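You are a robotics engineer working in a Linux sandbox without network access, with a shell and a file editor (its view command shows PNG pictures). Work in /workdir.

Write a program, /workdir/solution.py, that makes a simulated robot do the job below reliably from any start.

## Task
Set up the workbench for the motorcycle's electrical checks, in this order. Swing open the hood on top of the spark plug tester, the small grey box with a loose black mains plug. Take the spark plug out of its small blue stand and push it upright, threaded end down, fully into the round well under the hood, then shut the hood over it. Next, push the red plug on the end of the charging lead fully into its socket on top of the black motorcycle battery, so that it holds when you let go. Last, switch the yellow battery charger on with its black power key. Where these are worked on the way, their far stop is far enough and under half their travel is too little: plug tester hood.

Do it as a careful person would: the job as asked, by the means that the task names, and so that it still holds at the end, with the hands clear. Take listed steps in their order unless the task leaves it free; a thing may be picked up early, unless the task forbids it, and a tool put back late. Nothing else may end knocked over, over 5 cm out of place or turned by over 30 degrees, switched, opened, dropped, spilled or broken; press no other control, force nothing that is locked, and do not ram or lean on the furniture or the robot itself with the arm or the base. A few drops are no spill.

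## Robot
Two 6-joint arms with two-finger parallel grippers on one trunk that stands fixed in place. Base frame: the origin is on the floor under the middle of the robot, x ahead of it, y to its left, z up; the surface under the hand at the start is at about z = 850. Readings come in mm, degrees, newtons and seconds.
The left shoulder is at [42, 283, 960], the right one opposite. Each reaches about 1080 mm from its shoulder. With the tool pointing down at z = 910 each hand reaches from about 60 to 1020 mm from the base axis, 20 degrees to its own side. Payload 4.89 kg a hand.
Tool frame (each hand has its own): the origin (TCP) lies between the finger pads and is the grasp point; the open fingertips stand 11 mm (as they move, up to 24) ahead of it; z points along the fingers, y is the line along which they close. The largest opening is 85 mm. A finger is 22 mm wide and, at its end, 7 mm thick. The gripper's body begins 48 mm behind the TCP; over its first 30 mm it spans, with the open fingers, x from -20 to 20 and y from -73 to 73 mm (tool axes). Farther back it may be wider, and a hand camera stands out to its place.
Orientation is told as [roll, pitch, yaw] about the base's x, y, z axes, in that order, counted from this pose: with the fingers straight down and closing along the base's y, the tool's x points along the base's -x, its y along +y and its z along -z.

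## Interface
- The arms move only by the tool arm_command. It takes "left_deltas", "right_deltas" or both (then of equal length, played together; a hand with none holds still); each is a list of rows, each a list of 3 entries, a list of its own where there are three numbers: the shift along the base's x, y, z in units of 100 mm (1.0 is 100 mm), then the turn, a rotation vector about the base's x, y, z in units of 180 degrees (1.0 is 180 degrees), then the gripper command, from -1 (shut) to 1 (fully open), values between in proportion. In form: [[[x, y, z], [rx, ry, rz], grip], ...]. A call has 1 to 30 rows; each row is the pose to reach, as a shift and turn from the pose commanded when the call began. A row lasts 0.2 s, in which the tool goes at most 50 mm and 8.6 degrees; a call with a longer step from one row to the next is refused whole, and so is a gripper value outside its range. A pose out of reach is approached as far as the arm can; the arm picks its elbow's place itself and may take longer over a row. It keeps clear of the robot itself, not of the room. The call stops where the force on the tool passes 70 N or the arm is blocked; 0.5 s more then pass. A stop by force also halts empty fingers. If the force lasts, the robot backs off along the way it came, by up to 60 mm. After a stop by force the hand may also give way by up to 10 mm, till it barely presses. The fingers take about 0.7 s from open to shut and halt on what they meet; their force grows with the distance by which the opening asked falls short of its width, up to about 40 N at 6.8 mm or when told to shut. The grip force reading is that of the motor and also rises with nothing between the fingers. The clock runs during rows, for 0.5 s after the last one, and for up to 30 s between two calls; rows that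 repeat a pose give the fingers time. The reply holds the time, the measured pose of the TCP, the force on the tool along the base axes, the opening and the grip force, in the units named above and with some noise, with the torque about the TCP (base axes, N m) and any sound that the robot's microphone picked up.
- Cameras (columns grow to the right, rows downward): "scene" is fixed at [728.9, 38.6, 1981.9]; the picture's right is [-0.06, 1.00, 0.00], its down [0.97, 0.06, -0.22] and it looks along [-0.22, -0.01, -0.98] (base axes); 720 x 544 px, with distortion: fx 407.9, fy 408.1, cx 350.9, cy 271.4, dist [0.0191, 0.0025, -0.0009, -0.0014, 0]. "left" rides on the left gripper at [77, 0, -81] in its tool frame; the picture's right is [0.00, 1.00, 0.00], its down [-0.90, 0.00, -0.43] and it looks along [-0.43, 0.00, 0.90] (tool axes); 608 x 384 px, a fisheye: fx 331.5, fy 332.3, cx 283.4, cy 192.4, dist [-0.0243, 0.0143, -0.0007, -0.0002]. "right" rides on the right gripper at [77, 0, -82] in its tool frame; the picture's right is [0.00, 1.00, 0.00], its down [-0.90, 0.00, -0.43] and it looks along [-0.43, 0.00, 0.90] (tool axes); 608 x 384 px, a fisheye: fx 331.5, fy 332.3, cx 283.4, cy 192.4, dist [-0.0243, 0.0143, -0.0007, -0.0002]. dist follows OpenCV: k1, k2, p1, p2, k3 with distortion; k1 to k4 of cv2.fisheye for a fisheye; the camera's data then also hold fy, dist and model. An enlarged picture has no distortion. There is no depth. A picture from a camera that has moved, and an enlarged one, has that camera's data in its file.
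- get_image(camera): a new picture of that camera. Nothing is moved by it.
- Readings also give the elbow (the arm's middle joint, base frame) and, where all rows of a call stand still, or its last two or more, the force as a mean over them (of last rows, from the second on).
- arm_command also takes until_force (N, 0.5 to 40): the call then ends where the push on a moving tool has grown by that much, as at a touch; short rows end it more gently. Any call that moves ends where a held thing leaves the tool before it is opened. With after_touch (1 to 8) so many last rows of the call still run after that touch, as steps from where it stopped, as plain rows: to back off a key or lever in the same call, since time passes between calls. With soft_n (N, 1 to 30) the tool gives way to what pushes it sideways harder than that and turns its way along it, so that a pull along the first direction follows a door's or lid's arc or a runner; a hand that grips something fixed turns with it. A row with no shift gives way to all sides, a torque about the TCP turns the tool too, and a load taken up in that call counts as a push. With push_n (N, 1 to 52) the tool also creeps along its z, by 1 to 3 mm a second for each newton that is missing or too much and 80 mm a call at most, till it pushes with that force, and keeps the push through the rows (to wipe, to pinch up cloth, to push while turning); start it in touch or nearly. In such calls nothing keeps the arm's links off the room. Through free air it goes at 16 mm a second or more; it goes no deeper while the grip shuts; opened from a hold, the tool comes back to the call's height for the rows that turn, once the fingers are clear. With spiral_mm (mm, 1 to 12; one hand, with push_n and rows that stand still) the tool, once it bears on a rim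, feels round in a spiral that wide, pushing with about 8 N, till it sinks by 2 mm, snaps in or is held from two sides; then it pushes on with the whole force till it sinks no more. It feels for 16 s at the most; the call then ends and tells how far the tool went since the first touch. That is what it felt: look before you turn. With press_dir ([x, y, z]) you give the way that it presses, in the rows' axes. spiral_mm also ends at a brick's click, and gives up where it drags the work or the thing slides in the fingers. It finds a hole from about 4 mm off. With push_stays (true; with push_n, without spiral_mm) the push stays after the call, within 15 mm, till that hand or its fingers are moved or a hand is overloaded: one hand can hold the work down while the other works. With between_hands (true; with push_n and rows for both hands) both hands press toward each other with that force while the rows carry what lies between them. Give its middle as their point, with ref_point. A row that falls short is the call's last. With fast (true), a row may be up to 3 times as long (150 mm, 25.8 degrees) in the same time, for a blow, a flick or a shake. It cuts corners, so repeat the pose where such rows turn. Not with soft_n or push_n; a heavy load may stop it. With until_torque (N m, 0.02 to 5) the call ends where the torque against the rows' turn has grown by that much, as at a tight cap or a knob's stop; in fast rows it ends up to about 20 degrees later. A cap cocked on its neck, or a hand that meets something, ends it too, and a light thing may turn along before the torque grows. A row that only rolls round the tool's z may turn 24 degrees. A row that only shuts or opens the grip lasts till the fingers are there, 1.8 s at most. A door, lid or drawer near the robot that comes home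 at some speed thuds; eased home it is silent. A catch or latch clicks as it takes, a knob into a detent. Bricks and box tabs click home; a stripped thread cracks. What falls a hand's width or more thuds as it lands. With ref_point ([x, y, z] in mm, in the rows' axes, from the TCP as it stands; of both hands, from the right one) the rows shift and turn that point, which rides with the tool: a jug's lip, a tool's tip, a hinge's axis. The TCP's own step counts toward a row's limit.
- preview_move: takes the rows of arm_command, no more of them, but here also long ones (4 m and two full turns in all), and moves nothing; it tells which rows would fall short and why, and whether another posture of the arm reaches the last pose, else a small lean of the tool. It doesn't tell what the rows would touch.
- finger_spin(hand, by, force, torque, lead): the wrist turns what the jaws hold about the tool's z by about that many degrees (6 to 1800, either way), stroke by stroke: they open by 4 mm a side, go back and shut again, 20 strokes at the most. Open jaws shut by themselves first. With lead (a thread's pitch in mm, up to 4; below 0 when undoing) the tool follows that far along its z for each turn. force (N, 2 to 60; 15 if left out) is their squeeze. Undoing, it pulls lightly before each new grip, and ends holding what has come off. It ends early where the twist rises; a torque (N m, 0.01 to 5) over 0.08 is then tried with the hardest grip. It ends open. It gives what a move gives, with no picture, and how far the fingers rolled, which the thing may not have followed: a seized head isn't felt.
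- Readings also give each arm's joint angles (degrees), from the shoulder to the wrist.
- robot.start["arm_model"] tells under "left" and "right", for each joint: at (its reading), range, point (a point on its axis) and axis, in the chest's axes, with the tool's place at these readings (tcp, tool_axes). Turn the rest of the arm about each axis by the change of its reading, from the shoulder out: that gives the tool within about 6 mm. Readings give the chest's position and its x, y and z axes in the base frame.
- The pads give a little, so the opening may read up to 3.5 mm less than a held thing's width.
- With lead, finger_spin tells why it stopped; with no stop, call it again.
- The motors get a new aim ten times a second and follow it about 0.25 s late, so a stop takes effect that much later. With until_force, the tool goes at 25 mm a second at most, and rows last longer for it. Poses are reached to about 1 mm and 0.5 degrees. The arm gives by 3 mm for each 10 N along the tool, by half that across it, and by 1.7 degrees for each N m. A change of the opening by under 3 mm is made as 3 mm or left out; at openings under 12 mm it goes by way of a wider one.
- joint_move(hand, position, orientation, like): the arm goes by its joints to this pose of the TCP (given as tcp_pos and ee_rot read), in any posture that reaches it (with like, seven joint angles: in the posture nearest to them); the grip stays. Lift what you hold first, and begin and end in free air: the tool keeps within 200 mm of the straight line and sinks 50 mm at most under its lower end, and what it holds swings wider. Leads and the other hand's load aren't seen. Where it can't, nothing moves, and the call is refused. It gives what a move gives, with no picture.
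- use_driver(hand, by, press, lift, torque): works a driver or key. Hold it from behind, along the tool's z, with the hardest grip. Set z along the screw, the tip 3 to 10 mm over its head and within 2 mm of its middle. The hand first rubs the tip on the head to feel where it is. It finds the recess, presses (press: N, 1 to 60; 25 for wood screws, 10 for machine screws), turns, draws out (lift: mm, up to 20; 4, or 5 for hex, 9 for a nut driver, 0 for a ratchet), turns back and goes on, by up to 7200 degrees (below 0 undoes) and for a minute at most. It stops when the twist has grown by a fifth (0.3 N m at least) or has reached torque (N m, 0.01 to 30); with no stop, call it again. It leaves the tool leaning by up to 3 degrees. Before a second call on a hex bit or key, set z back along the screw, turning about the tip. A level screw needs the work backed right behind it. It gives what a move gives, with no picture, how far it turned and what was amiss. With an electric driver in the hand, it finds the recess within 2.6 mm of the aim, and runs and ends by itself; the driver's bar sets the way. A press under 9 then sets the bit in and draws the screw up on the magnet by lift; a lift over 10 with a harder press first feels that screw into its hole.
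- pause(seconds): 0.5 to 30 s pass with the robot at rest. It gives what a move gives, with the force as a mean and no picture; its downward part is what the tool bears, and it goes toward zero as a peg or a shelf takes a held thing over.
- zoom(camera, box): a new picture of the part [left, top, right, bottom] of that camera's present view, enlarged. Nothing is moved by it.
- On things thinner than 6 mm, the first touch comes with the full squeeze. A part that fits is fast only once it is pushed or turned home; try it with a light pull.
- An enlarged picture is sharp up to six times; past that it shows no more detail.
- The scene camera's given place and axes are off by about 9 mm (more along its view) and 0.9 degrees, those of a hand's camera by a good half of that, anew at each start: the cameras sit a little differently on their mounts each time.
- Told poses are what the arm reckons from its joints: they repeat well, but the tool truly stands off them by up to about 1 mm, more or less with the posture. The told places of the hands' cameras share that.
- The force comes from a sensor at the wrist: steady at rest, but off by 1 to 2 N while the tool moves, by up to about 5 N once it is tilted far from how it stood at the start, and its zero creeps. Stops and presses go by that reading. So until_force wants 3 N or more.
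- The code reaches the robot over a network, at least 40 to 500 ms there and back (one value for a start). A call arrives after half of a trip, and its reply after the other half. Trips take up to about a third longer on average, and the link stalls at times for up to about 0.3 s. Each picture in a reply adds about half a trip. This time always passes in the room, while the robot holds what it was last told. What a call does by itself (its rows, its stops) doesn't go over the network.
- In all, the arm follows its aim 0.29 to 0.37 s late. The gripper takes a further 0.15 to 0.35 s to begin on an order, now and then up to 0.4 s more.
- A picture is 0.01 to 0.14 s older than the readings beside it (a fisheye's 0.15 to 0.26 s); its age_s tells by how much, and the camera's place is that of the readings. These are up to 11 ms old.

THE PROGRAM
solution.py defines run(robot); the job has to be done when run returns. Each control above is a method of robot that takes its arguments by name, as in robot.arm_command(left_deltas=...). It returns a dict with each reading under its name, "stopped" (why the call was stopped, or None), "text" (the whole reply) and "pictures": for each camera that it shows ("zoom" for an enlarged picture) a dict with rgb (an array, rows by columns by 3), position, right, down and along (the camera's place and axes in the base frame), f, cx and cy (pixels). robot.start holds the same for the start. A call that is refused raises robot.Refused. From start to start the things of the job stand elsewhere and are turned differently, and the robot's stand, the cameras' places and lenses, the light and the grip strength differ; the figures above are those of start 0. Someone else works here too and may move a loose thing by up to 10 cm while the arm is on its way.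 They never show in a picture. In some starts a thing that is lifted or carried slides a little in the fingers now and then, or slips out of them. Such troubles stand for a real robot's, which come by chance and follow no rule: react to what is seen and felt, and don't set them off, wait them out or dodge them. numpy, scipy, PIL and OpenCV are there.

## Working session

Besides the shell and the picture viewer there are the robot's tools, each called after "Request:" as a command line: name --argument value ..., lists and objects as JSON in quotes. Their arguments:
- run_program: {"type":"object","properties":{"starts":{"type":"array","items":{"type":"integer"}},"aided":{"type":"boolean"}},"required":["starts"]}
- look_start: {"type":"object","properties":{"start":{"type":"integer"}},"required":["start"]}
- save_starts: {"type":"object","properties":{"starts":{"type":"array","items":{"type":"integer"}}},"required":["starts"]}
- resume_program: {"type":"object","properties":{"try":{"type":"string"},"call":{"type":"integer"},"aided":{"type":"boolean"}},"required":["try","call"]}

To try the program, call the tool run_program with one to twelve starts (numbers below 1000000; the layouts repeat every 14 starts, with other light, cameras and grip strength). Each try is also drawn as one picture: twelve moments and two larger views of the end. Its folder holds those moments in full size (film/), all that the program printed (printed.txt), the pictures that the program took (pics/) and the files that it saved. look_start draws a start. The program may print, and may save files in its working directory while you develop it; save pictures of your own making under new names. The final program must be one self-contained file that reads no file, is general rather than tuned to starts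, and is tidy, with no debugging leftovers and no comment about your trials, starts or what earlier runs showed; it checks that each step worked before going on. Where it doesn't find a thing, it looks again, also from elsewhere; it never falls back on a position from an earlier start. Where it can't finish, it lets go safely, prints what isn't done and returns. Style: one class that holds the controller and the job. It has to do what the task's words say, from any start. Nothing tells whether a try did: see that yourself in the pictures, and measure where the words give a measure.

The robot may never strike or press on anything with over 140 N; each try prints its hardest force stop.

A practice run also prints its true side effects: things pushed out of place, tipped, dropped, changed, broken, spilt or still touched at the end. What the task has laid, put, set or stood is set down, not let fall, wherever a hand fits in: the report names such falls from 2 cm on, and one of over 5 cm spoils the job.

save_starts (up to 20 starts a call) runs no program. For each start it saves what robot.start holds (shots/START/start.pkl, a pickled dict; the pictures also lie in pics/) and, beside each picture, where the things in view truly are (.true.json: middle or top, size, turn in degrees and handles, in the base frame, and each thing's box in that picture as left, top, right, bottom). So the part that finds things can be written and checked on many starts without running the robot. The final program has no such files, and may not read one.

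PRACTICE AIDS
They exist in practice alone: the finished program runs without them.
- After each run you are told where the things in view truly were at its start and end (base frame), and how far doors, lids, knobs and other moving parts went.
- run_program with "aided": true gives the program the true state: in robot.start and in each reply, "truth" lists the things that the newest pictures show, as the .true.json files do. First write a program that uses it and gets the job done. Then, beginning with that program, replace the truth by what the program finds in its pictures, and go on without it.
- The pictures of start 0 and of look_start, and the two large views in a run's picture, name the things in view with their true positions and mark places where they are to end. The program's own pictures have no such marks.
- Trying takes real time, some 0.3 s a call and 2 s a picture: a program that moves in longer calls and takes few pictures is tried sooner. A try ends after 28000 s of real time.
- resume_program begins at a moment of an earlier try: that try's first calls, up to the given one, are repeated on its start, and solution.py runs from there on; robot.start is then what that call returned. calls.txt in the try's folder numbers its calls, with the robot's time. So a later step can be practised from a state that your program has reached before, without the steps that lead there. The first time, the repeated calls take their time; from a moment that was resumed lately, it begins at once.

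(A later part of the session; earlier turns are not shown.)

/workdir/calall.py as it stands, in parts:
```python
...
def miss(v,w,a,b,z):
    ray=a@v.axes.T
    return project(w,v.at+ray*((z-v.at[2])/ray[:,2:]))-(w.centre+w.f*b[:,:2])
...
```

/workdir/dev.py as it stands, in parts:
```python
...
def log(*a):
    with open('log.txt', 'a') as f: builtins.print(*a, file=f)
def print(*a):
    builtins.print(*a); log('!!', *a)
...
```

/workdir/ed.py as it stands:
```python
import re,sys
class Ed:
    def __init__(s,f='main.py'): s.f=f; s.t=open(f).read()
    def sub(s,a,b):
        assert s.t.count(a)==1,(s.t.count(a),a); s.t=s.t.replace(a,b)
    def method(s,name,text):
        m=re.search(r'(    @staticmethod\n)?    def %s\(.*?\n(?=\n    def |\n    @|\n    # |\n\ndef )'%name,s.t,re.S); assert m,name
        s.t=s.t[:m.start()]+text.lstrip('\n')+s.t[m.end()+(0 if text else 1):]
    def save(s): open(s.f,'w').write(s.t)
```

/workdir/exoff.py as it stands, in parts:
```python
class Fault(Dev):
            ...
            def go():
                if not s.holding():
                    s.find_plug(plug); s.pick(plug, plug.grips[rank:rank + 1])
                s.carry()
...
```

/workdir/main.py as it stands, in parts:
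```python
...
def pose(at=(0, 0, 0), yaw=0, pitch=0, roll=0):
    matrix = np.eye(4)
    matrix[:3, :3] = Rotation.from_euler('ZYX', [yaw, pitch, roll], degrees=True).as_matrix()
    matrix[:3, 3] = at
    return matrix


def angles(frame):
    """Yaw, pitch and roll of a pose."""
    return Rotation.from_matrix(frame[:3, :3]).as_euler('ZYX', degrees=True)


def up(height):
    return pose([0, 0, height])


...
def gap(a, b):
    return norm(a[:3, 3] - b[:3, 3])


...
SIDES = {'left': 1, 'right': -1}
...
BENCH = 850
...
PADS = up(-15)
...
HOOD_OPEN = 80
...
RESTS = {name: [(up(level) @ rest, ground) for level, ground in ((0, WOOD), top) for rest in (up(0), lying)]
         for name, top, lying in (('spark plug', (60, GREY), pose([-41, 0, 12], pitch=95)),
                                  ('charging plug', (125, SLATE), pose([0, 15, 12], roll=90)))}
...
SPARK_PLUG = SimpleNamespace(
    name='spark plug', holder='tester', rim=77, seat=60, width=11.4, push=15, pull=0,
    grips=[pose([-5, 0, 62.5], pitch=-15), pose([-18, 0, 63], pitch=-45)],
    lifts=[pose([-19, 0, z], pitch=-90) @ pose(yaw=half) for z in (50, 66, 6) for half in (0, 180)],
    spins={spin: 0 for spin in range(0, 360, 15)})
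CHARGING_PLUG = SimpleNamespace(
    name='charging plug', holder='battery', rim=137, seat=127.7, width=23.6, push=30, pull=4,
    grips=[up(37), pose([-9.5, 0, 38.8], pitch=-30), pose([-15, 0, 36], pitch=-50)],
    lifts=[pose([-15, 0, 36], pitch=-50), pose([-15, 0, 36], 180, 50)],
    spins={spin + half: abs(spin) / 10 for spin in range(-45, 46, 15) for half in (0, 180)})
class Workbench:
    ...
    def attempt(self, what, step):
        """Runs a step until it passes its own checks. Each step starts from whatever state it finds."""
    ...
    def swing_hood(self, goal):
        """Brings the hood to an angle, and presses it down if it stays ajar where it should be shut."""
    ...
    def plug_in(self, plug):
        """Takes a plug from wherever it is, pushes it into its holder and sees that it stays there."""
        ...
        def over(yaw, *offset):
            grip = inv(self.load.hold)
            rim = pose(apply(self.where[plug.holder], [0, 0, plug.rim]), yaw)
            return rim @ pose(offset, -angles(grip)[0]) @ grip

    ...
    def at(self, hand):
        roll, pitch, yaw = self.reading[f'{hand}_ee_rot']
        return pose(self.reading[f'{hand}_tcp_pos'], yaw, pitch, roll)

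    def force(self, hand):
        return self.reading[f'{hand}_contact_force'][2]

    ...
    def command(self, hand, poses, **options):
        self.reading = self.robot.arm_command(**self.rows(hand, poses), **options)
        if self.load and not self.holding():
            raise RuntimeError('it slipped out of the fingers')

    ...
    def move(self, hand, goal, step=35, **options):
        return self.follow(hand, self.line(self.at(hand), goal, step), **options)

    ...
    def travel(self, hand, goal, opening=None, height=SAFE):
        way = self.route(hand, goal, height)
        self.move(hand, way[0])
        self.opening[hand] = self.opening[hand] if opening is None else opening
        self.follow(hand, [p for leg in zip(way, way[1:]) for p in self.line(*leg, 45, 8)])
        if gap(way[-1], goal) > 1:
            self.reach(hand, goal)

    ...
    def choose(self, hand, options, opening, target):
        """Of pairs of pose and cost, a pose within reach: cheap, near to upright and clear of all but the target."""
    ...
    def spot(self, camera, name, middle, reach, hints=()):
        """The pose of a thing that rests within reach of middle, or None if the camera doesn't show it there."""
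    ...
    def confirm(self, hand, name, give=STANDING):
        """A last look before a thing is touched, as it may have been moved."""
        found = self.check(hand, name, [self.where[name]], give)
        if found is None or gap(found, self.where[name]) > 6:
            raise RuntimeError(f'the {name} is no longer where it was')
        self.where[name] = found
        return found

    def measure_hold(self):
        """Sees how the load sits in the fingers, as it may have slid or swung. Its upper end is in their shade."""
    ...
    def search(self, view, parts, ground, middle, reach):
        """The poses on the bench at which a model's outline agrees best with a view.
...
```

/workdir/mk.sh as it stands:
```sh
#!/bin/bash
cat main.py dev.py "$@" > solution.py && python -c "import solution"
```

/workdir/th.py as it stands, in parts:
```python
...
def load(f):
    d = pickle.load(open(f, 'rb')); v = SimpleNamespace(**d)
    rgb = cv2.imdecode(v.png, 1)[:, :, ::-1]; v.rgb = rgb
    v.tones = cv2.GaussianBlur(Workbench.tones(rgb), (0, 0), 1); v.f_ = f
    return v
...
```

```bash
cd /workdir; cp main.py solution.py; for s in 1 8; do echo "--- $s"; sed -n '/CASE/,$p' runs/037_start$s/log.txt | grep 'CASE\|TRUTH\|PUSH\|!!' | grep -v released| cut -c1-200 | sed 's/stopped in row 12 (left hand)://; s/clock.*//'; done;  grep -h "\['stopped" runs/037*/log.txt | sort | uniq -c | head -5;  grep -B8 -A3 'in the way' runs/037_start8/log.txt | cut -c1-200
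```

```text
--- 1
CASE (0, 0) 0
   TRUTH hover [684.0, 176.0, 1018.0] 0 batt [684.0, 176.0] 
   TRUTH touch 7.1 [685.0, 176.0, 1000.0] 0 batt [684.0, 176.0] 
   #111 l [ 684.8  175.8 1015.1] [ -0.1   1.8 -15.9] F [-3.1  0.   0.7] w 23.1 PUSH  it sank and bears again, or is held fro heard: snap
   TRUTH spiral -0.5 [684.0, 176.0, 993.0] 1 batt [684.0, 176.0] 
   #113 l [ 684.8  175.8 1014.7] [  0.    1.4 -16. ] F [-7.1  1.5 29.5] w 23.1 PUSH 
   TRUTH push -0.9 [684.0, 176.0, 993.0] 1 batt [684.0, 176.0] 
CASE (-3, 0) 0
   TRUTH hover [682.0, 177.0, 1018.0] 0 batt [684.0, 176.0] 
   TRUTH touch 9.5 [682.0, 176.0, 1003.0] 0 batt [684.0, 176.0] 
   #161 l [ 683.1  176.1 1016.1] [-0.1 -0.5 -1.8] F [-3.8  1.  -0.6] w 23.9 PUSH  it sank and bears again, or is held fro heard: snap
   TRUTH spiral -0.1 [683.0, 176.0, 993.0] 0 batt [684.0, 176.0] 
   #163 l [ 683.3  176.  1014.7] [-0.1 -1.3 -1.8] F [-5.1  1.4 29.3] w 23.9 PUSH 
   TRUTH push -1.5 [684.0, 176.0, 993.0] 1 batt [684.0, 176.0] 
CASE (3, 0) 0
   TRUTH hover [688.0, 176.0, 1018.0] 0 batt [684.0, 176.0] 
   TRUTH touch 10.4 [687.0, 176.0, 1003.0] 0 batt [684.0, 176.0] 
   #212 l [ 684.9  176.1 1015.2] [ 0.1 -0.2 -2.1] F [-3.4  0.5  1.2] w 23.9 PUSH  it sank and bears again, or is held fro heard: snap
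   TRUTH spiral -0.1 [685.0, 176.0, 993.0] 0 batt [684.0, 176.0] 
   #214 l [ 684.9  176.1 1014.7] [ 0.1 -0.9 -2.2] F [-4.4  2.  29.4] w 23.9 PUSH 
   TRUTH push -0.6 [685.0, 176.0, 993.0] 0 batt [684.0, 176.0] 
CASE (0, 3) 0
   TRUTH hover [684.0, 179.0, 1018.0] 0 batt [684.0, 176.0] 
   TRUTH touch 9.8 [684.0, 179.0, 1003.0] 0 batt [684.0, 176.0] 
   #263 l [ 684.5  176.4 1014.8] [-0.6 -0.2 -2.7] F [-2.5  0.9  1.4] w 23.9 PUSH  it sank and bears again, or is held fro heard: snap
   TRUTH spiral -0.5 [684.0, 176.0, 993.0] 0 batt [684.0, 176.0] 
   #265 l [ 684.9  176.2 1013.9] [-0.6 -0.9 -2.8] F [-3.6  1.9 28.7] w 23.9 PUSH 
   TRUTH push -1.4 [685.0, 176.0, 993.0] 1 batt [684.0, 176.0] 
CASE (-3, 0) 1
   TRUTH hover [681.0, 176.0, 1017.0] 6 batt [684.0, 176.0] 
   TRUTH touch 9.9 [681.0, 176.0, 1003.0] 6 batt [684.0, 176.0] 
   #314 l [ 675.9  176.3 1018. ] [  0.4 -26.9  -3.2] F [-4.5  0.7  0.1] w 23.9 PUSH  it sank and bears again, or is held fro heard: snap
   TRUTH spiral 0.7 [685.0, 176.0, 993.0] 4 batt [684.0, 176.0] 
   #316 l [ 675.2  176.5 1015.5] [  0.4 -28.3  -3.2] F [-5.7  2.  27.1] w 23.9 PUSH 
   TRUTH push -1.5 [684.0, 176.0, 993.0] 1 batt [684.0, 176.0] 
CASE (0, 0) 1
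   TRUTH hover [683.0, 176.0, 1018.0] 5 batt [684.0, 176.0] 
   TRUTH touch 8.0 [684.0, 176.0, 1001.0] 5 batt [684.0, 176.0] 
   #365 l [ 676.4  176.6 1017.1] [ -0.2 -26.7  -2. ] F [-3.4  1.1 -1.7] w 23.9 PUSH  it sank and bears again, or is held fro heard: snap
   TRUTH spiral -0.4 [684.0, 176.0, 993.0] 2 batt [684.0, 176.0] 
   #367 l [ 676.   176.5 1014.5] [ -0.2 -28.2  -1.9] F [-5.3  2.1 29.2] w 23.9 PUSH 
   TRUTH push -2.7 [684.0, 176.0, 993.0] 1 batt [684.0, 176.0] 
CASE (-2, -3) 1
   TRUTH hover [682.0, 173.0, 1018.0] 5 batt [684.0, 176.0] 
   TRUTH touch 10.3 [682.0, 173.0, 1003.0] 5 batt [684.0, 176.0] 
   #416 l [ 675.3  174.4 1016.8] [  0.8 -27.5  -0.3] F [-2.6  1.5 -0.5] w 23.9 PUSH  it sank and bears again, or is held fro heard: snap
   TRUTH spiral -0.3 [684.0, 175.0, 993.0] 2 batt [684.0, 175.0] 
   #418 l [ 675.2  174.3 1014.4] [  0.6 -28.9  -0.2] F [-5.5  2.6 29.5] w 23.9 PUSH 
   TRUTH push -2.4 [684.0, 175.0, 993.0] 1 batt [684.0, 175.0] 
--- 8
CASE (0, 0) 0
   TRUTH hover [680.0, 233.0, 1018.0] 0 batt [681.0, 233.0] 
   TRUTH touch 6.2 [680.0, 233.0, 1000.0] 0 batt [681.0, 233.0] 
   #111 l [ 681.8  233.5 1014.7] [-1.1  1.3 -1. ] F [-2.   0.6  1. ] w 23.9 PUSH  it sank and bears again, or is held fro heard: snap
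   TRUTH spiral -0.7 [681.0, 233.0, 993.0] 2 batt [681.0, 233.0] 
   #113 l [ 681.7  233.4 1014.4] [-1.   0.8 -1.1] F [-7.7  1.2 29.4] w 23.9 PUSH 
   TRUTH push -1.0 [681.0, 233.0, 993.0] 1 batt [681.0, 233.0] 
CASE (-3, 0) 0
   TRUTH hover [678.0, 232.0, 1018.0] 1 batt [681.0, 233.0] 
   TRUTH touch 9.7 [678.0, 233.0, 1003.0] 1 batt [681.0, 233.0] 
   #160 l [ 680.6  233.  1015.7] [ 0.2 -1.1 -1.3] F [-2.5 -0.1  1.3] w 23.9 PUSH  it sank and bears again, or is held fro heard: snap
   TRUTH spiral -0.8 [681.0, 233.0, 993.0] 1 batt [681.0, 233.0] 
   #162 l [ 680.7  233.  1015. ] [ 0.2 -1.8 -1.4] F [-5.5  0.5 28.3] w 23.9 PUSH 
   TRUTH push -1.5 [681.0, 233.0, 993.0] 1 batt [681.0, 233.0] 
CASE (3, 0) 0
   TRUTH hover [684.0, 233.0, 1018.0] 0 batt [681.0, 233.0] 
   TRUTH touch 9.7 [684.0, 233.0, 1003.0] 0 batt [681.0, 233.0] 
   #210 l [ 682.   232.7 1015.5] [-0.1 -0.1 -0.6] F [-2.3  0.2  2.2] w 23.9 PUSH  it sank and bears again, or is held fro heard: snap
   TRUTH spiral -0.6 [682.0, 233.0, 993.0] 0 batt [681.0, 233.0] 
   #212 l [ 682.   232.7 1015. ] [-0.1 -0.8 -0.7] F [-5.3  1.  29.2] w 23.9 PUSH 
   TRUTH push -1.1 [682.0, 233.0, 993.0] 0 batt [681.0, 233.0] 
CASE (0, 3) 0
!! Could not go: something is in the way
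   TRUTH hover [680.0, 235.0, 1017.0] 0 batt [681.0, 233.0] 
   TRUTH touch 9.2 [680.0, 235.0, 1003.0] 0 batt [681.0, 233.0] 
   #283 l [ 680.8  233.1 1014.6] [ 0.  -0.3 -1.2] F [-3.6  0.3  2.3] w 23.9 PUSH  it sank and bears again, or is held fro heard: snap
   TRUTH spiral -0.8 [681.0, 233.0, 993.0] 0 batt [681.0, 233.0] 
   #285 l [ 680.7  233.  1014.2] [ 0.  -1.1 -1.2] F [-4.1  0.9 30. ] w 23.9 PUSH 
   TRUTH push -1.2 [681.0, 233.0, 993.0] 0 batt [681.0, 233.0] 
CASE (-3, 0) 1
   TRUTH hover [678.0, 232.0, 1017.0] 5 batt [681.0, 233.0] 
   TRUTH touch 9.3 [679.0, 233.0, 1003.0] 5 batt [681.0, 233.0] 
   #332 l [ 672.7  233.  1017. ] [  0.2 -27.6  -0.5] F [-2.5  0.6  2.5] w 23.9 PUSH  it sank and bears again, or is held fro heard: snap
   TRUTH spiral -0.2 [681.0, 233.0, 993.0] 3 batt [681.0, 233.0] 
   #334 l [ 672.   233.  1016.6] [  0.1 -29.   -0.5] F [-7.   1.5 29.6] w 23.9 PUSH 
   TRUTH push -0.4 [681.0, 233.0, 993.0] 1 batt [681.0, 233.0] 
CASE (0, 0) 1
   TRUTH hover [680.0, 232.0, 1018.0] 6 batt [681.0, 233.0] 
   TRUTH touch 7.1 [682.0, 233.0, 1000.0] 6 batt [681.0, 233.0] 
   #383 l [ 671.8  233.1 1017.5] [  0.4 -27.7  -0.9] F [-3.   0.9  2.8] w 23.9 PUSH  it sank and bears again, or is held fro heard: snap
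   TRUTH spiral -0.4 [681.0, 233.0, 993.0] 3 batt [681.0, 233.0] 
   #385 l [ 671.2  233.1 1017.3] [  0.4 -28.8  -0.8] F [-6.6  1.7 29.8] w 23.9 PUSH 
   TRUTH push -0.4 [681.0, 233.0, 993.0] 2 batt [681.0, 233.0] 
CASE (-2, -3) 1
   TRUTH hover [679.0, 230.0, 1018.0] 2 batt [681.0, 233.0] 
   TRUTH touch 9.8 [678.0, 229.0, 1003.0] 2 batt [681.0, 233.0] 
   #433 l [ 670.7  232.7 1016. ] [  1. -33.  -1.] F [-3.5 -0.1  3.5] w 23.9 PUSH  it sank and bears again, or is held fro heard: snap
   TRUTH spiral -0.3 [681.0, 233.0, 993.0] 1 batt [681.0, 233.0] 
   #435 l [ 670.3  232.6 1015.5] [  1.  -34.3  -1. ] F [-6.6  1.1 28.4] w 23.9 PUSH 
   TRUTH push -0.5 [681.0, 233.0, 993.0] 1 batt [681.0, 233.0] 
     14       ['stopped in row 12 (left hand): it sank and bears again, or is held from two sides; the commanded pose is now the measured one']
== #220 go
  v53 #226 check l battery q0.71  [680.8 233.4 850. ] [-102.8    0.     0. ] err [-0.2  0.4]
 v52 spot l battery 3.3s True
  v54 #228 check l charging plug q0.84  [680.8 233.3 979.9] [-1.  -0.   0.2] err [-1.2  0.3  1.9] tilt 0
  v56 #234 measure charging plug q0.65 [681.9 233.2 977.9] [80.3  0.   0. ] tilt 0 err [-0.1  0.2 -0.1] tilt 0 -89.0
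  choose left [ 681.9  233.2 1014.9] [80.3  0.   0. ] clear 4.8
  v57 #240 check l charging plug q0.82  [681.7 232.9 977.9] [73.  0. -0.] err [-0.3 -0.1 -0.1] tilt 0
   #242 l [ 682.3  232.6 1022.9] [-0.4 -0.1 80.2] F [-0.7  0.   3. ] w 29.3  stopped in row 11 (left hand): touch; the commanded pose now lies on t
!! Could not go: something is in the way
  v59 #249 check l battery q0.74  [680.9 233.4 850. ] [-102.8    0.     0. ] err [-0.1  0.4]
 v58 spot l battery 3.2s True
  v60 #251 check l charging plug q0.85  [680.8 233.4 979.9] [-1.4 -0.1  0. ] err [-1.2  0.4  1.9] tilt 1
```

```bash
cd /workdir; for f in $(ls -d runs/02[5-8]_*/log.txt | head -14); do sed -n '/== .*spark plug into/,/== .*shut/p' $f | grep -B1 PUSH | grep '#' | awk '{printf "%s ", $0}' | sed 's/stopped in row[^#]*//g; s/\[ *[-0-9.]* *[-0-9.]* *[-0-9.]*\] F//g' | cut -c1-200; echo; done; python - <<'E'
from PIL import Image, ImageDraw
import glob
fs=sorted(glob.glob('runs/032_start2004/pics/*_zoom.png'))[-26:-6]
W=Image.new('RGB',(1600,1120))
for i,f in enumerate(fs):
    im=Image.open(f); im.thumbnail((320,280)); W.paste(im,(i%5*320,i//5*280)); ImageDraw.Draw(W).text((i%5*320+2,i//5*280+2),f.split('/')[-1],fill='yellow')
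W.save('tmp/a.png')
E
```

```text
   #139 l [397.1 -49.5 973.9] [  0.4 -15.1   0. ] F [0.8 0.8 0.2] w 12.1  #140 l [396.8 -49.9 973.7]  [ 1.5  1.5 15.3] w 12.1 PUSH  

   #139 l [395.5 -50.9 972.9]  [-0.3 -0.4 -0.4] w 11.9  #140 l [395.9 -51.2 972.7]  [-1.4 -1.  14.8] w 11.9 PUSH  

   #139 l [395.1 -99.9 973.3] [ -0.2 -14.8   0. ] F [ 0.9 -1.   0.4] w 12.0  #140 l [ 395.  -100.3  973.1] [ -0.2 -15.2   0. ] F [ 0.2  0.4 14.6] w 12.0 PUSH  

   #139 l [396.3 -50.3 974.1]  [-0.7  1.1  1.1] w 12.0  #140 l [396.4 -50.6 973.9]  [-0.9  1.8 15. ] w 12.0 PUSH  

   #139 l [395.3 -50.4 972.9]  [0.  0.  0.1] w 11.9  #140 l [395.4 -50.8 972.8]  [-1.   1.7 14.5] w 11.9 PUSH  

   #139 l [397.2 -51.2 972.7]  [-1.2 -1.1  0.7] w 12.2  #140 l [397.2 -51.6 972.5]  [-2.2  0.5 15.6] w 12.2 PUSH  

   #139 l [395.6 -50.8 973.1]  [ 0.7 -1.   1. ] w 12.0  #140 l [395.6 -51.2 972.9]  [-0.2  0.4 13.9] w 12.0 PUSH  

   #139 l [395.7 -49.7 974. ]  [-0.4 -1.1  0.5] w 12.0  #140 l [395.8 -50.1 973.8]  [-1.   0.7 13.4] w 12.0 PUSH  

   #143 l [395.4  -0.1 972.2]  [-0.6  1.2  0.8] w 12.0  #144 l [395.5  -0.5 972.1]  [-1.7  3.1 12.9] w 12.0 PUSH  

   #139 l [396.7 -50.3 973.9]  [ 0.  -0.3  0.9] w 12.0  #140 l [397.  -50.5 973.7]  [-1.1 -0.2 15.3] w 12.0 PUSH  

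   #139 l [396.1  -0.8 972.2]  [0.5 0.1 0.7] w 12.0  #140 l [396.2  -1.1 972. ]  [-0.8  1.9 13.6] w 12.0 PUSH  

   #139 l [396.4 -50.9 973.3] [ -0.2 -15.2   0. ] F [-0.3 -0.2  0.7] w 12.1  #140 l [396.7 -51.2 973.2]  [-2.2  0.  15.2] w 12.1 PUSH  

   #139 l [395.3 -51.  972.4]  [0.4 0.3 0.9] w 12.5  #140 l [395.5 -51.5 972.2]  [-0.7  2.5 15.6] w 12.5 PUSH  

   #139 l [396.4 -50.2 973.5]  [-0.1  0.5  1.6] w 12.2  #140 l [396.4 -50.5 973.3]  [-1.   2.  14.7] w 12.2 PUSH  
```

View /workdir/tmp/a.png

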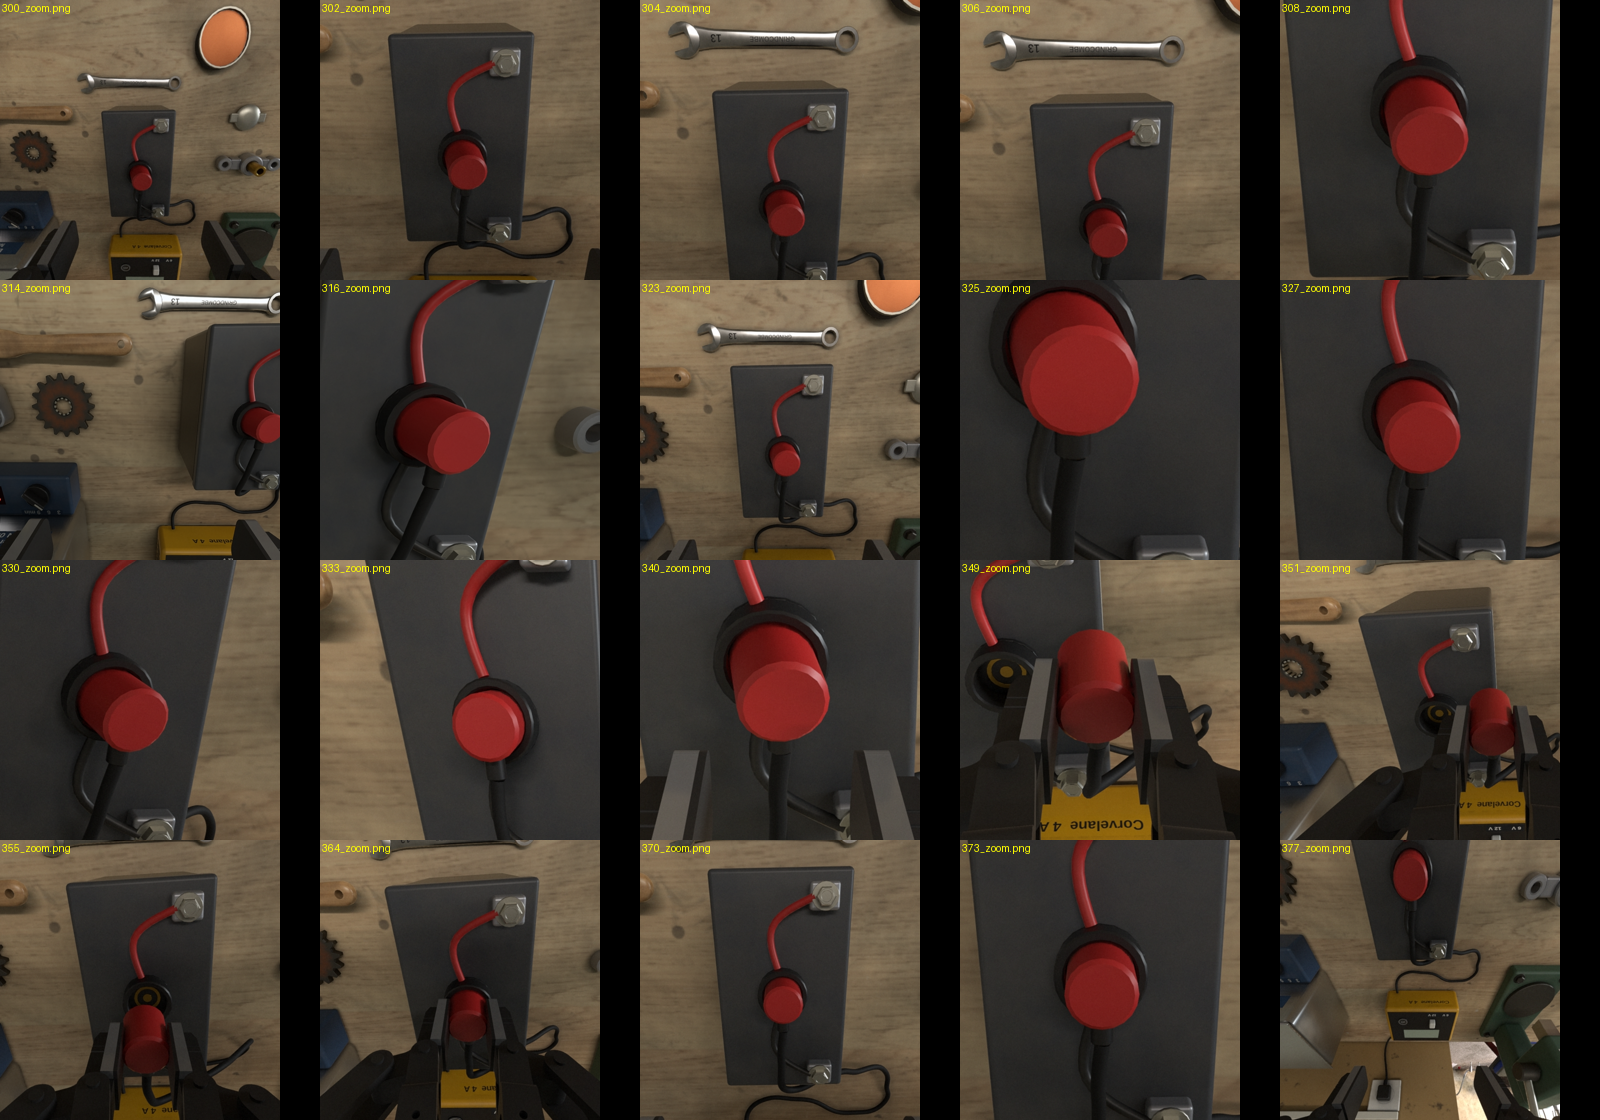

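```bash
cd /workdir; python - <<'E'
import glob,re
n=0; miss=[]
for f in sorted(glob.glob('runs/*/log.txt')):
    for l in open(f):
        m=re.search(r'#\d+ [lr] \[\s*(\S+)\s+(\S+)\s+([\d.]+)\s*\].*w (2\d\.\d) PUSH(.*)',l)
        if m:
            n+=1
            if 'snap' not in m[5] and '037_' not in f: miss.append((f[5:-8], l.strip()[:150]))
print(n,len(miss))
for m in miss: print(*m)
E
```

```text
90 11
024_start36 #392 l [ 711.5  139.8 1001.9] [ -0.7 -31.2  33.3] F [ 0.1  1.7 29.4] w 23.1 PUSH
024_start36 #397 l [718.5 136.3 994. ] [  1.2 -31.3  32.2] F [2.7 2.1 2.8] w 23.1 PUSH stopped in row 12 (left hand): it sank and bears again, or is held fro
033_start2007 #7 l [ 657.3  163.6 1026.7] [-0.2 -0.4 -2. ] F [-0.2  1.3  6.9] w 24.2 PUSH
033_start2007 #10 l [ 657.1  163.7 1026.6] [-0.2 -0.5 -1.9] F [ 0.9  3.1 12.9] w 24.2 PUSH
033_start2007 #13 l [ 658.4  164.2 1025.7] [-0.2 -0.9 -1.9] F [ 5.1  1.9 20.6] w 23.8 PUSH
033_start2007 #16 l [ 660.   164.2 1024. ] [-0.2 -1.1 -1.9] F [ 6.6  4.1 30.2] w 23.0 PUSH
036_start1 #318 l [ 679.5  176.3 1015.8] [ -0.4 -26.3   0.3] F [13.4  1.8 28.1] w 23.9 PUSH
036_start1 #322 l [ 678.7  175.5 1015.8] [  1.4 -25.3  -0.5] F [-0.1  0.1  1.1] w 23.9 PUSH stopped in row 12 (left hand): it sank and bears again, or is held fr
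036_start1 #384 l [ 664.8  175.3 1010.5] [  0.6 -56.4   0.7] F [-1.7  2.4 30.8] w 23.9 PUSH
036_start1 #389 l [ 663.5  174.9 1009.8] [  0.5 -59.6   2.5] F [0.5 1.2 1.5] w 23.9 PUSH stopped in row 12 (left hand): it sank and bears again, or is held fro
036_start8 #315 l [ 675.2  233.1 1015.1] [ -0.6 -31.3   0.4] F [10.9  0.7 29.2] w 23.9 PUSH
```

```bash
cd /workdir; grep -B8 -A4 'no longer' runs/036_start2004/log.txt | cut -c1-200; cat runs/03[67]*/log.txt | grep 'check l battery' | awk '{print $6}' | sort | uniq -c | head -12
```

```text
  v46 #161 measure charging plug q0.68 [692.4  91.2 980.2] [-39.2  -0.   10.6] tilt 11 err [1.6 2.  1. ] tilt 1 -126.0
  choose left [ 686.6   87.1 1016.5] [-40.5  -7.1  10.7] clear 4.4
  v47 #167 check l charging plug q0.54  [691.8  90.6 980.2] [-39.4  -0.1  10.6] err [1.  1.5 1. ] tilt 1
   #171 l [ 685.4   87.1 1041.2] [ 10.9  -7.2 -40.6] F [-1.   0.8 -0.9] w 24.3   heard: pop
  choose left [ 696.3   87.3 1039.7] [-40.6  -0.   -0. ] clear 15.2
  v48 #176 check l charging plug q0.65  [ 696.8  140.7 1011. ] [-39.3   0.    0.4] err [1.7 0.6 0. ] tilt 5
     hold lean 0 -> -0 [-0.1 -0.5 -1.1] before err [2.2 1.  1.1] tilt 5
  v49 #178 check l battery q0.95  [690.5  87.2 850.6] [-179.1    0.     0. ] err [0.5 0.2]
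!! Could not plug: the battery is no longer where it was
  v51 #184 check l battery q0.87  [691.2  87.1 850. ] [0.5 0.  0. ] err [1.2 0.1]
 v50 spot l battery 8.2s True
  choose left [ 691.2   87.  1040.8] [-0.2  0.  -0.4] clear 15.0
  v52 #190 check l charging plug q0.77  [ 656.3  127.  1011.4] [ 1.4 -0.1  0.1] err [ 1.2  0.9 -0.6] tilt 5
      1 q0.31
      1 q0.36
      2 q0.40
      1 q0.51
      1 q0.55
      1 q0.60
      2 q0.65
      4 q0.66
      1 q0.67
      5 q0.71
      9 q0.72
     10 q0.73
```

```bash
cd /workdir; grep -B14 'v46 #161' runs/036_start2004/log.txt | cut -c1-200; grep -B1 -A3 'check l battery q0.[345]' runs/03[67]*/log.txt | cut -c10-200
```

```text
      ease [ 683.6   87.4 1015.1] [ 3.8 -2.1 -1.7]
      ease [ 683.6   87.4 1015.1] [ 3.9 -2.2 -1.8]
  v37 #133 check l battery q0.74  [690.2  87.2 851.5] [1. 0. 0.] err [0.2 0.2]
   TRUTH {'centre': [689.0, 87.0, 994.0], 'yaw': -126.0, 'tilt': 0, 'foot_top_z': [979.0, 1009.0]}
  v38 #141 check l battery q0.73  [690.5  87.3 852.1] [0.9 0.  0. ] err [0.5 0.3]
  v39 #143 check l charging plug q0.77  [690.4  87.4 977.9] [-38.   -0.2  -0. ] err [ 1.3  0.4 -1.1] tilt 1
RESULT True {'centre': [689.0, 87.0, 994.0], 'yaw': -126.0, 'tilt': 1, 'foot_top_z': [979.0, 1009.0]}
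PIVOT charging plug -7.1
== #143 plug
  v41 #149 check l battery q0.51  [697.1  87.9 850. ] [-179.2    0.     0. ] err [7.1 0.9]
  v42 #151 check l battery q0.40 NO [660.9  87.1 850. ] [-179.9    0.     0. ] err [-29.1   0.1]
  v43 #153 check l battery q0.31 NO [631.1  87.1 850. ] [-0.  0.  0.] err [-58.9   0.1]
 v40 spot l battery 12.0s True
  v44 #155 check l charging plug q0.63  [696.9  87.8 967.4] [-40.7  -0.2   0.3] err [  7.8   0.8 -11.6] tilt 1
  v46 #161 measure charging plug q0.68 [692.4  91.2 980.2] [-39.2  -0.   10.6] tilt 11 err [1.6 2.  1. ] tilt 1 -126.0
start2004/log.txt-== #143 plug
start2004/log.txt:  v41 #149 check l battery q0.51  [697.1  87.9 850. ] [-179.2    0.     0. ] err [7.1 0.9]
start2004/log.txt:  v42 #151 check l battery q0.40 NO [660.9  87.1 850. ] [-179.9    0.     0. ] err [-29.1   0.1]
start2004/log.txt:  v43 #153 check l battery q0.31 NO [631.1  87.1 850. ] [-0.  0.  0.] err [-58.9   0.1]
start2004/log.txt- v40 spot l battery 12.0s True
start2004/log.txt-  v44 #155 check l charging plug q0.63  [696.9  87.8 967.4] [-40.7  -0.2   0.3] err [  7.8   0.8 -11.6] tilt 1
start2004/log.txt-  v46 #161 measure charging plug q0.68 [692.4  91.2 980.2] [-39.2  -0.   10.6] tilt 11 err [1.6 2.  1. ] tilt 1 -126.0

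start2004/log.txt-== #212 plug
start2004/log.txt:  v59 #218 check l battery q0.55  [696.9  87.8 850. ] [-179.1    0.     0. ] err [6.9 0.8]
start2004/log.txt:  v60 #220 check l battery q0.40 NO [660.8  87.  850. ] [-179.8    0.     0. ] err [-29.2   0. ]
start2004/log.txt:  v61 #222 check l battery q0.36 NO [727.7  87.7 850. ] [-179.6    0.     0. ] err [37.7  0.7]
start2004/log.txt- v58 spot l battery 10.3s True
start2004/log.txt-  v62 #224 check l charging plug q0.60  [696.6  87.6 966.9] [ 0.4 -0.3  0.2] err [  7.6   0.6 -11.1] tilt 1
start2004/log.txt-  v64 #230 measure charging plug q0.64 [689.9  87.4 978.9] [0.5 0.  0. ] tilt 0 err [0.9 0.4 0.9] tilt 1 -87.0
```

```bash
cd /workdir; cat show.py | head -40; python show.py 036_start2004 40 41 51
```

```text
import sys,pickle,cv2,numpy as np
from types import SimpleNamespace
import main
from main import *
W=Workbench.__new__(Workbench)
def ld(run,k):
    v=SimpleNamespace(**pickle.load(open(f'runs/{run}/v{int(k):03d}.pkl','rb'))); v.rgb=cv2.imdecode(v.png,1)[:,:,::-1].copy()
    v.tones=cv2.GaussianBlur(W.tones(v.rgb),(0,0),1); v.name=f'{run} v{k}'; return v
def draw(v,fits=None,size=500):
    im=np.clip(255*(v.rgb/255)**.65,0,255).astype(np.uint8)[:,:,::-1].copy()
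    fits=[v.best] if fits is None and hasattr(v,'best') else sorted(v.fits if fits is None else fits,key=lambda f:-f[5])
    for f,c in list(zip(fits,[(0,255,0),(0,0,255)]))[::-1]:
        for p in W.project(v,W.outline(v,placed(f[4],f[0]))[0]): cv2.circle(im,(int(p[0]*16),int(p[1]*16)),16,c,-1,cv2.LINE_AA,4)
    s=size/max(im.shape); im=cv2.resize(im,None,fx=s,fy=s,interpolation=cv2.INTER_AREA)
    im=cv2.copyMakeBorder(im,0,size-im.shape[0],0,size-im.shape[1],cv2.BORDER_CONSTANT)
    cv2.putText(im,v.name+' '+' '.join(f'{f[5]:.2f}' for f in fits[:4]),(4,14),0,.45,(255,255,0),1); return im
def sheet(ims,cols=4):
    cols=min(cols,len(ims))
    while len(ims)%cols: ims.append(np.zeros_like(ims[0]))
    cv2.imwrite('tmp/a.png',np.vstack([np.hstack(ims[i:i+cols]) for i in range(0,len(ims),cols)]))
if __name__=='__main__':
    ims=[]
    for a in sys.argv[1:]:
        if '_' in a: run=a
        else: ims.append(draw(ld(run,a),size=450))
    sheet(ims)
def seenmap(v,parts,f,size=450):
    im=np.clip(255*(v.rgb/255)**.65,0,255).astype(np.uint8)[:,:,::-1].copy()
    P=placed(f,parts); pts,nor,steps=W.outline(v,P); px=W.project(v,pts); pixel=norm(pts-v.pose[:3,3],axis=1)/v.f
    sh,tr=W.nearest_edges(v,px,nor,steps,np.ceil(max(.8/pixel.mean(),2.5))); ok=np.abs(sh*pixel)<np.maximum(.6,1.5*pixel)
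    for p,t,o in zip(px,tr,ok): cv2.circle(im,(int(p[0]*16),int(p[1]*16)),28,(0,255,0) if t>.5 and o else (255,0,255) if t>.5 else (0,0,255),-1,cv2.LINE_AA,4)
    s=size/max(im.shape); im=cv2.resize(im,None,fx=s,fy=s,interpolation=cv2.INTER_AREA)
    im=cv2.copyMakeBorder(im,0,size-im.shape[0],0,size-im.shape[1],cv2.BORDER_CONSTANT)
    cv2.putText(im,v.name+f' {np.mean(tr*ok):.2f}',(4,14),0,.45,(255,255,0),1); return im
```

View /workdir/tmp/a.png

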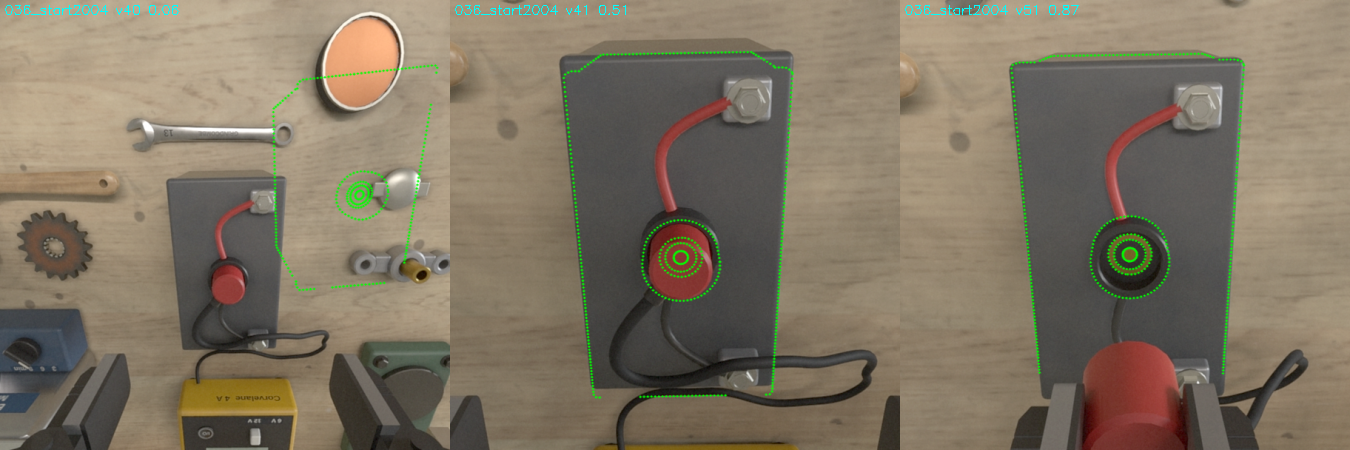

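```bash
cd /workdir; python - <<'E'
from ed import Ed
e = Ed()
e.sub("""        if self.load.hold[:3, 2] @ hold[:3, 2] < 0.99:
            raise RuntimeError('it has swung between the fingers')
""", "")
e.sub("""        options = [(over(best + turn, 0, 0, 15), abs(turn) / 10) for turn in range(-150, 151, 30)]
        yaw = angles(self.choose(hand, options, plug.width, plug.name))[0]
        self.travel(hand, over(yaw, -35, 40 * SIDES[hand], 25), height=BENCH)
        self.measure_hold()
""", """        for _ in range(2):
            options = [(over(best + turn, 0, 0, 15), abs(turn) / 10) for turn in range(-150, 151, 30)]
            yaw = angles(self.choose(hand, options, plug.width, plug.name))[0]
            self.travel(hand, over(yaw, -35, 40 * SIDES[hand], 25), height=BENCH)
            self.measure_hold()
            if (self.at(hand) @ self.load.hold)[2, 2] > 0.99:
                break
""")
e.method('push_home', '''
    def push_home(self):
        """Pushes the held plug down, feeling for the way in where it bears early, and tells whether it is home.
        One that latches has to be heard to snap and has to stand a light pull. Fails unless it can be let go."""
        hand, plug = self.load.hand, self.load.plug
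        rest, snapped = self.force(hand), False

        def proud():
            return (self.at(hand) @ self.load.hold)[2, 3] - BENCH - plug.seat

        self.move(hand, up(-proud() - 6) @ self.at(hand), 2, until_force=4)
        for _ in range(2):
            self.confirm(hand, plug.holder)
            feel = {'spiral_mm': 4} if proud() > 4 else {}
            self.command(hand, [self.at(hand)] * 12, push_n=plug.push, press_dir=[0, 0, -1], **feel)
            bottom, snapped = self.at(hand), snapped or 'heard: snap' in self.reading['text']
            for _ in range(10):
                excess = self.force(hand) - rest + plug.pull * snapped
                if excess < 1 or gap(self.at(hand), bottom) > 2:
                    break
                self.command(hand, [up(0.3 * excess) @ self.at(hand)] * 5)
            if (snapped if plug.pull else abs(proud()) < 3.5) and gap(self.at(hand), bottom) < 2:
                return True
        if not -6 < proud() < plug.rim - plug.seat - 3:
            raise RuntimeError(f'the {plug.name} does not go in')
        return False
''')
e.sub("        self.push_home()\n", "        home = self.push_home()\n")
e.sub("""        if found is None or gap(found, seat) > 5:
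            raise RuntimeError(f'the {plug.name} is not seen to sit in the {plug.holder}')
""", """        if not home or found is None or gap(found, seat) > 5:
            raise RuntimeError(f'the {plug.name} does not sit fully in the {plug.holder}')
""")
e.sub("""                found = self.spot(hand, name, aim[:2, 3], 120, [found] if name in RESTS else [])
""", """                hint = found if name in RESTS else pose([*found[:2, 3], BENCH], angles(found)[0])
                found = self.spot(hand, name, aim[:2, 3], 120, [hint])
""")
e.save()
E
diff final_v1.py main.py; awk 'length>120' main.py
```

```text
110a111
> PADS = up(-15)
273c274
<         self.push_home()
---
>         home = self.push_home()
278,279c279,280
<         if found is None or gap(found, seat) > 5:
<             raise RuntimeError(f'the {plug.name} is not seen to sit in the {plug.holder}')
---
>         if not home or found is None or gap(found, seat) > 5:
>             raise RuntimeError(f'the {plug.name} does not sit fully in the {plug.holder}')
343,346c344,350
<         options = [(over(best + turn, 0, 0, 15), abs(turn) / 10) for turn in range(-150, 151, 30)]
<         yaw = angles(self.choose(hand, options, plug.width, plug.name))[0]
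<         self.travel(hand, over(yaw, -35, 40 * SIDES[hand], 25), height=BENCH)
<         self.measure_hold()
---
>         for _ in range(2):
>             options = [(over(best + turn, 0, 0, 15), abs(turn) / 10) for turn in range(-150, 151, 30)]
>             yaw = angles(self.choose(hand, options, plug.width, plug.name))[0]
>             self.travel(hand, over(yaw, -35, 40 * SIDES[hand], 25), height=BENCH)
>             self.measure_hold()
>             if (self.at(hand) @ self.load.hold)[2, 2] > 0.99:
>                 break
353c357,358
<         """Pushes the held plug down, feeling round if it stops short, then eases off or pulls to try its hold."""
---
>         """Pushes the held plug down, feeling for the way in where it bears early, and tells whether it is home.
>         One that latches has to be heard to snap and has to stand a light pull. Fails unless it can be let go."""
355c360
<         rest = self.force(hand)
---
>         rest, snapped = self.force(hand), False
361c366,368
<         for feel in ({}, {'spiral_mm': 4}):
---
>         for _ in range(2):
>             self.confirm(hand, plug.holder)
>             feel = {'spiral_mm': 4} if proud() > 4 else {}
363c370
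<             bottom, snapped = self.at(hand), 'heard: snap' in self.reading['text']
---
>             bottom, snapped = self.at(hand), snapped or 'heard: snap' in self.reading['text']
365c372
<                 excess = self.force(hand) - rest + plug.pull
---
>                 excess = self.force(hand) - rest + plug.pull * snapped
369,372c376,380
<             if (snapped or proud() < 3.5) and gap(self.at(hand), bottom) < 2:
<                 self.confirm(hand, plug.holder)
<                 return
<         raise RuntimeError(f'the {plug.name} stands {proud():.0f} mm proud or does not hold')
---
>             if (snapped if plug.pull else abs(proud()) < 3.5) and gap(self.at(hand), bottom) < 2:
>                 return True
>         if not -6 < proud() < plug.rim - plug.seat - 3:
>             raise RuntimeError(f'the {plug.name} does not go in')
>         return False
572c580,581
<                 found = self.spot(hand, name, aim[:2, 3], 120, [found] if name in RESTS else [])
---
>                 hint = found if name in RESTS else pose([*found[:2, 3], BENCH], angles(found)[0])
>                 found = self.spot(hand, name, aim[:2, 3], 120, [hint])
647,649c656,659
<         """Sees how far the load sticks out of the fingers, as it may have slid. Its upper end is in their shade."""
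<         hand, name = self.load.hand, self.load.plug.name
<         guesses = [self.at(hand) @ self.load.hold @ up(-slide) for slide in range(-5, 21, 5)]
---
>         """Sees how the load sits in the fingers, as it may have slid or swung. Its upper end is in their shade."""
>         hand, name, hold = self.load.hand, self.load.plug.name, self.load.hold
>         guesses = [self.at(hand) @ PADS @ pose(pitch=swing) @ inv(PADS) @ hold @ up(-slide)
>                    for swing in sorted(range(-35, 36, 5), key=abs) for slide in range(-5, 21, 5)]
```

```bash
cd /workdir; python - <<'E'
from ed import Ed
e = Ed()
e.sub("abs(proud()) < 3.5", "proud() < 3.5")
e.sub("if not -6 < proud() < plug.rim - plug.seat - 3:", "if proud() > plug.rim - plug.seat - 3:")
e.save()
E
cat > expiv.py <<'E'


class Fault(Dev):
    def push_home(s):
        l = s.load
        try: r = None; r = super().push_home(); return r
        finally:
            s.robot.get_image(camera=l.hand); t = s.robot.T.get(l.plug.name, {})
            log('   TRUTH', r, t.get('centre'), t.get('tilt'))
    def measure_hold(s):
        if s.blind: s.blind = 0; return
        super().measure_hold()
    def pick(s, plug, grips):
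        e, s.e = s.e, 0
        if not e: return super().pick(plug, grips)
        P = PADS @ pose(pitch=e) @ inv(PADS)
        super().pick(plug, [g @ P for g in grips[:1]])
        s.load.hold = P @ s.load.hold
    def run(s):
        rng = np.random.default_rng(int(abs(s.at('left')[0, 3]) * 10 + s.lens['left']['f'] * 100) + 1); u = rng.uniform
        s.e = s.blind = 0; s.attempt('survey', s.survey)
        for plug, es in ((CHARGING_PLUG, [(u(-38, -25), 0), (u(-25, -12), 1), (u(-38, -25), 0)]), (SPARK_PLUG, [(u(-20, -6), 0), (u(5, 14), 0)])):
            if plug is SPARK_PLUG: s.attempt('hood', lambda: s.swing_hood(HOOD_OPEN))
            for e, s.blind in es:
                s.e = e; log('PIVOT', plug.name, round(e, 1), 'blind' * s.blind)
                ok = s.attempt('plug', lambda: s.plug_in(plug)); t = s.robot.T.get(plug.name, {})
                log('RESULT', ok, t.get('centre'), t.get('tilt'))
                if not ok: return
Dev = Fault
E
./mk.sh expiv.py
```

```text
(no output)
```

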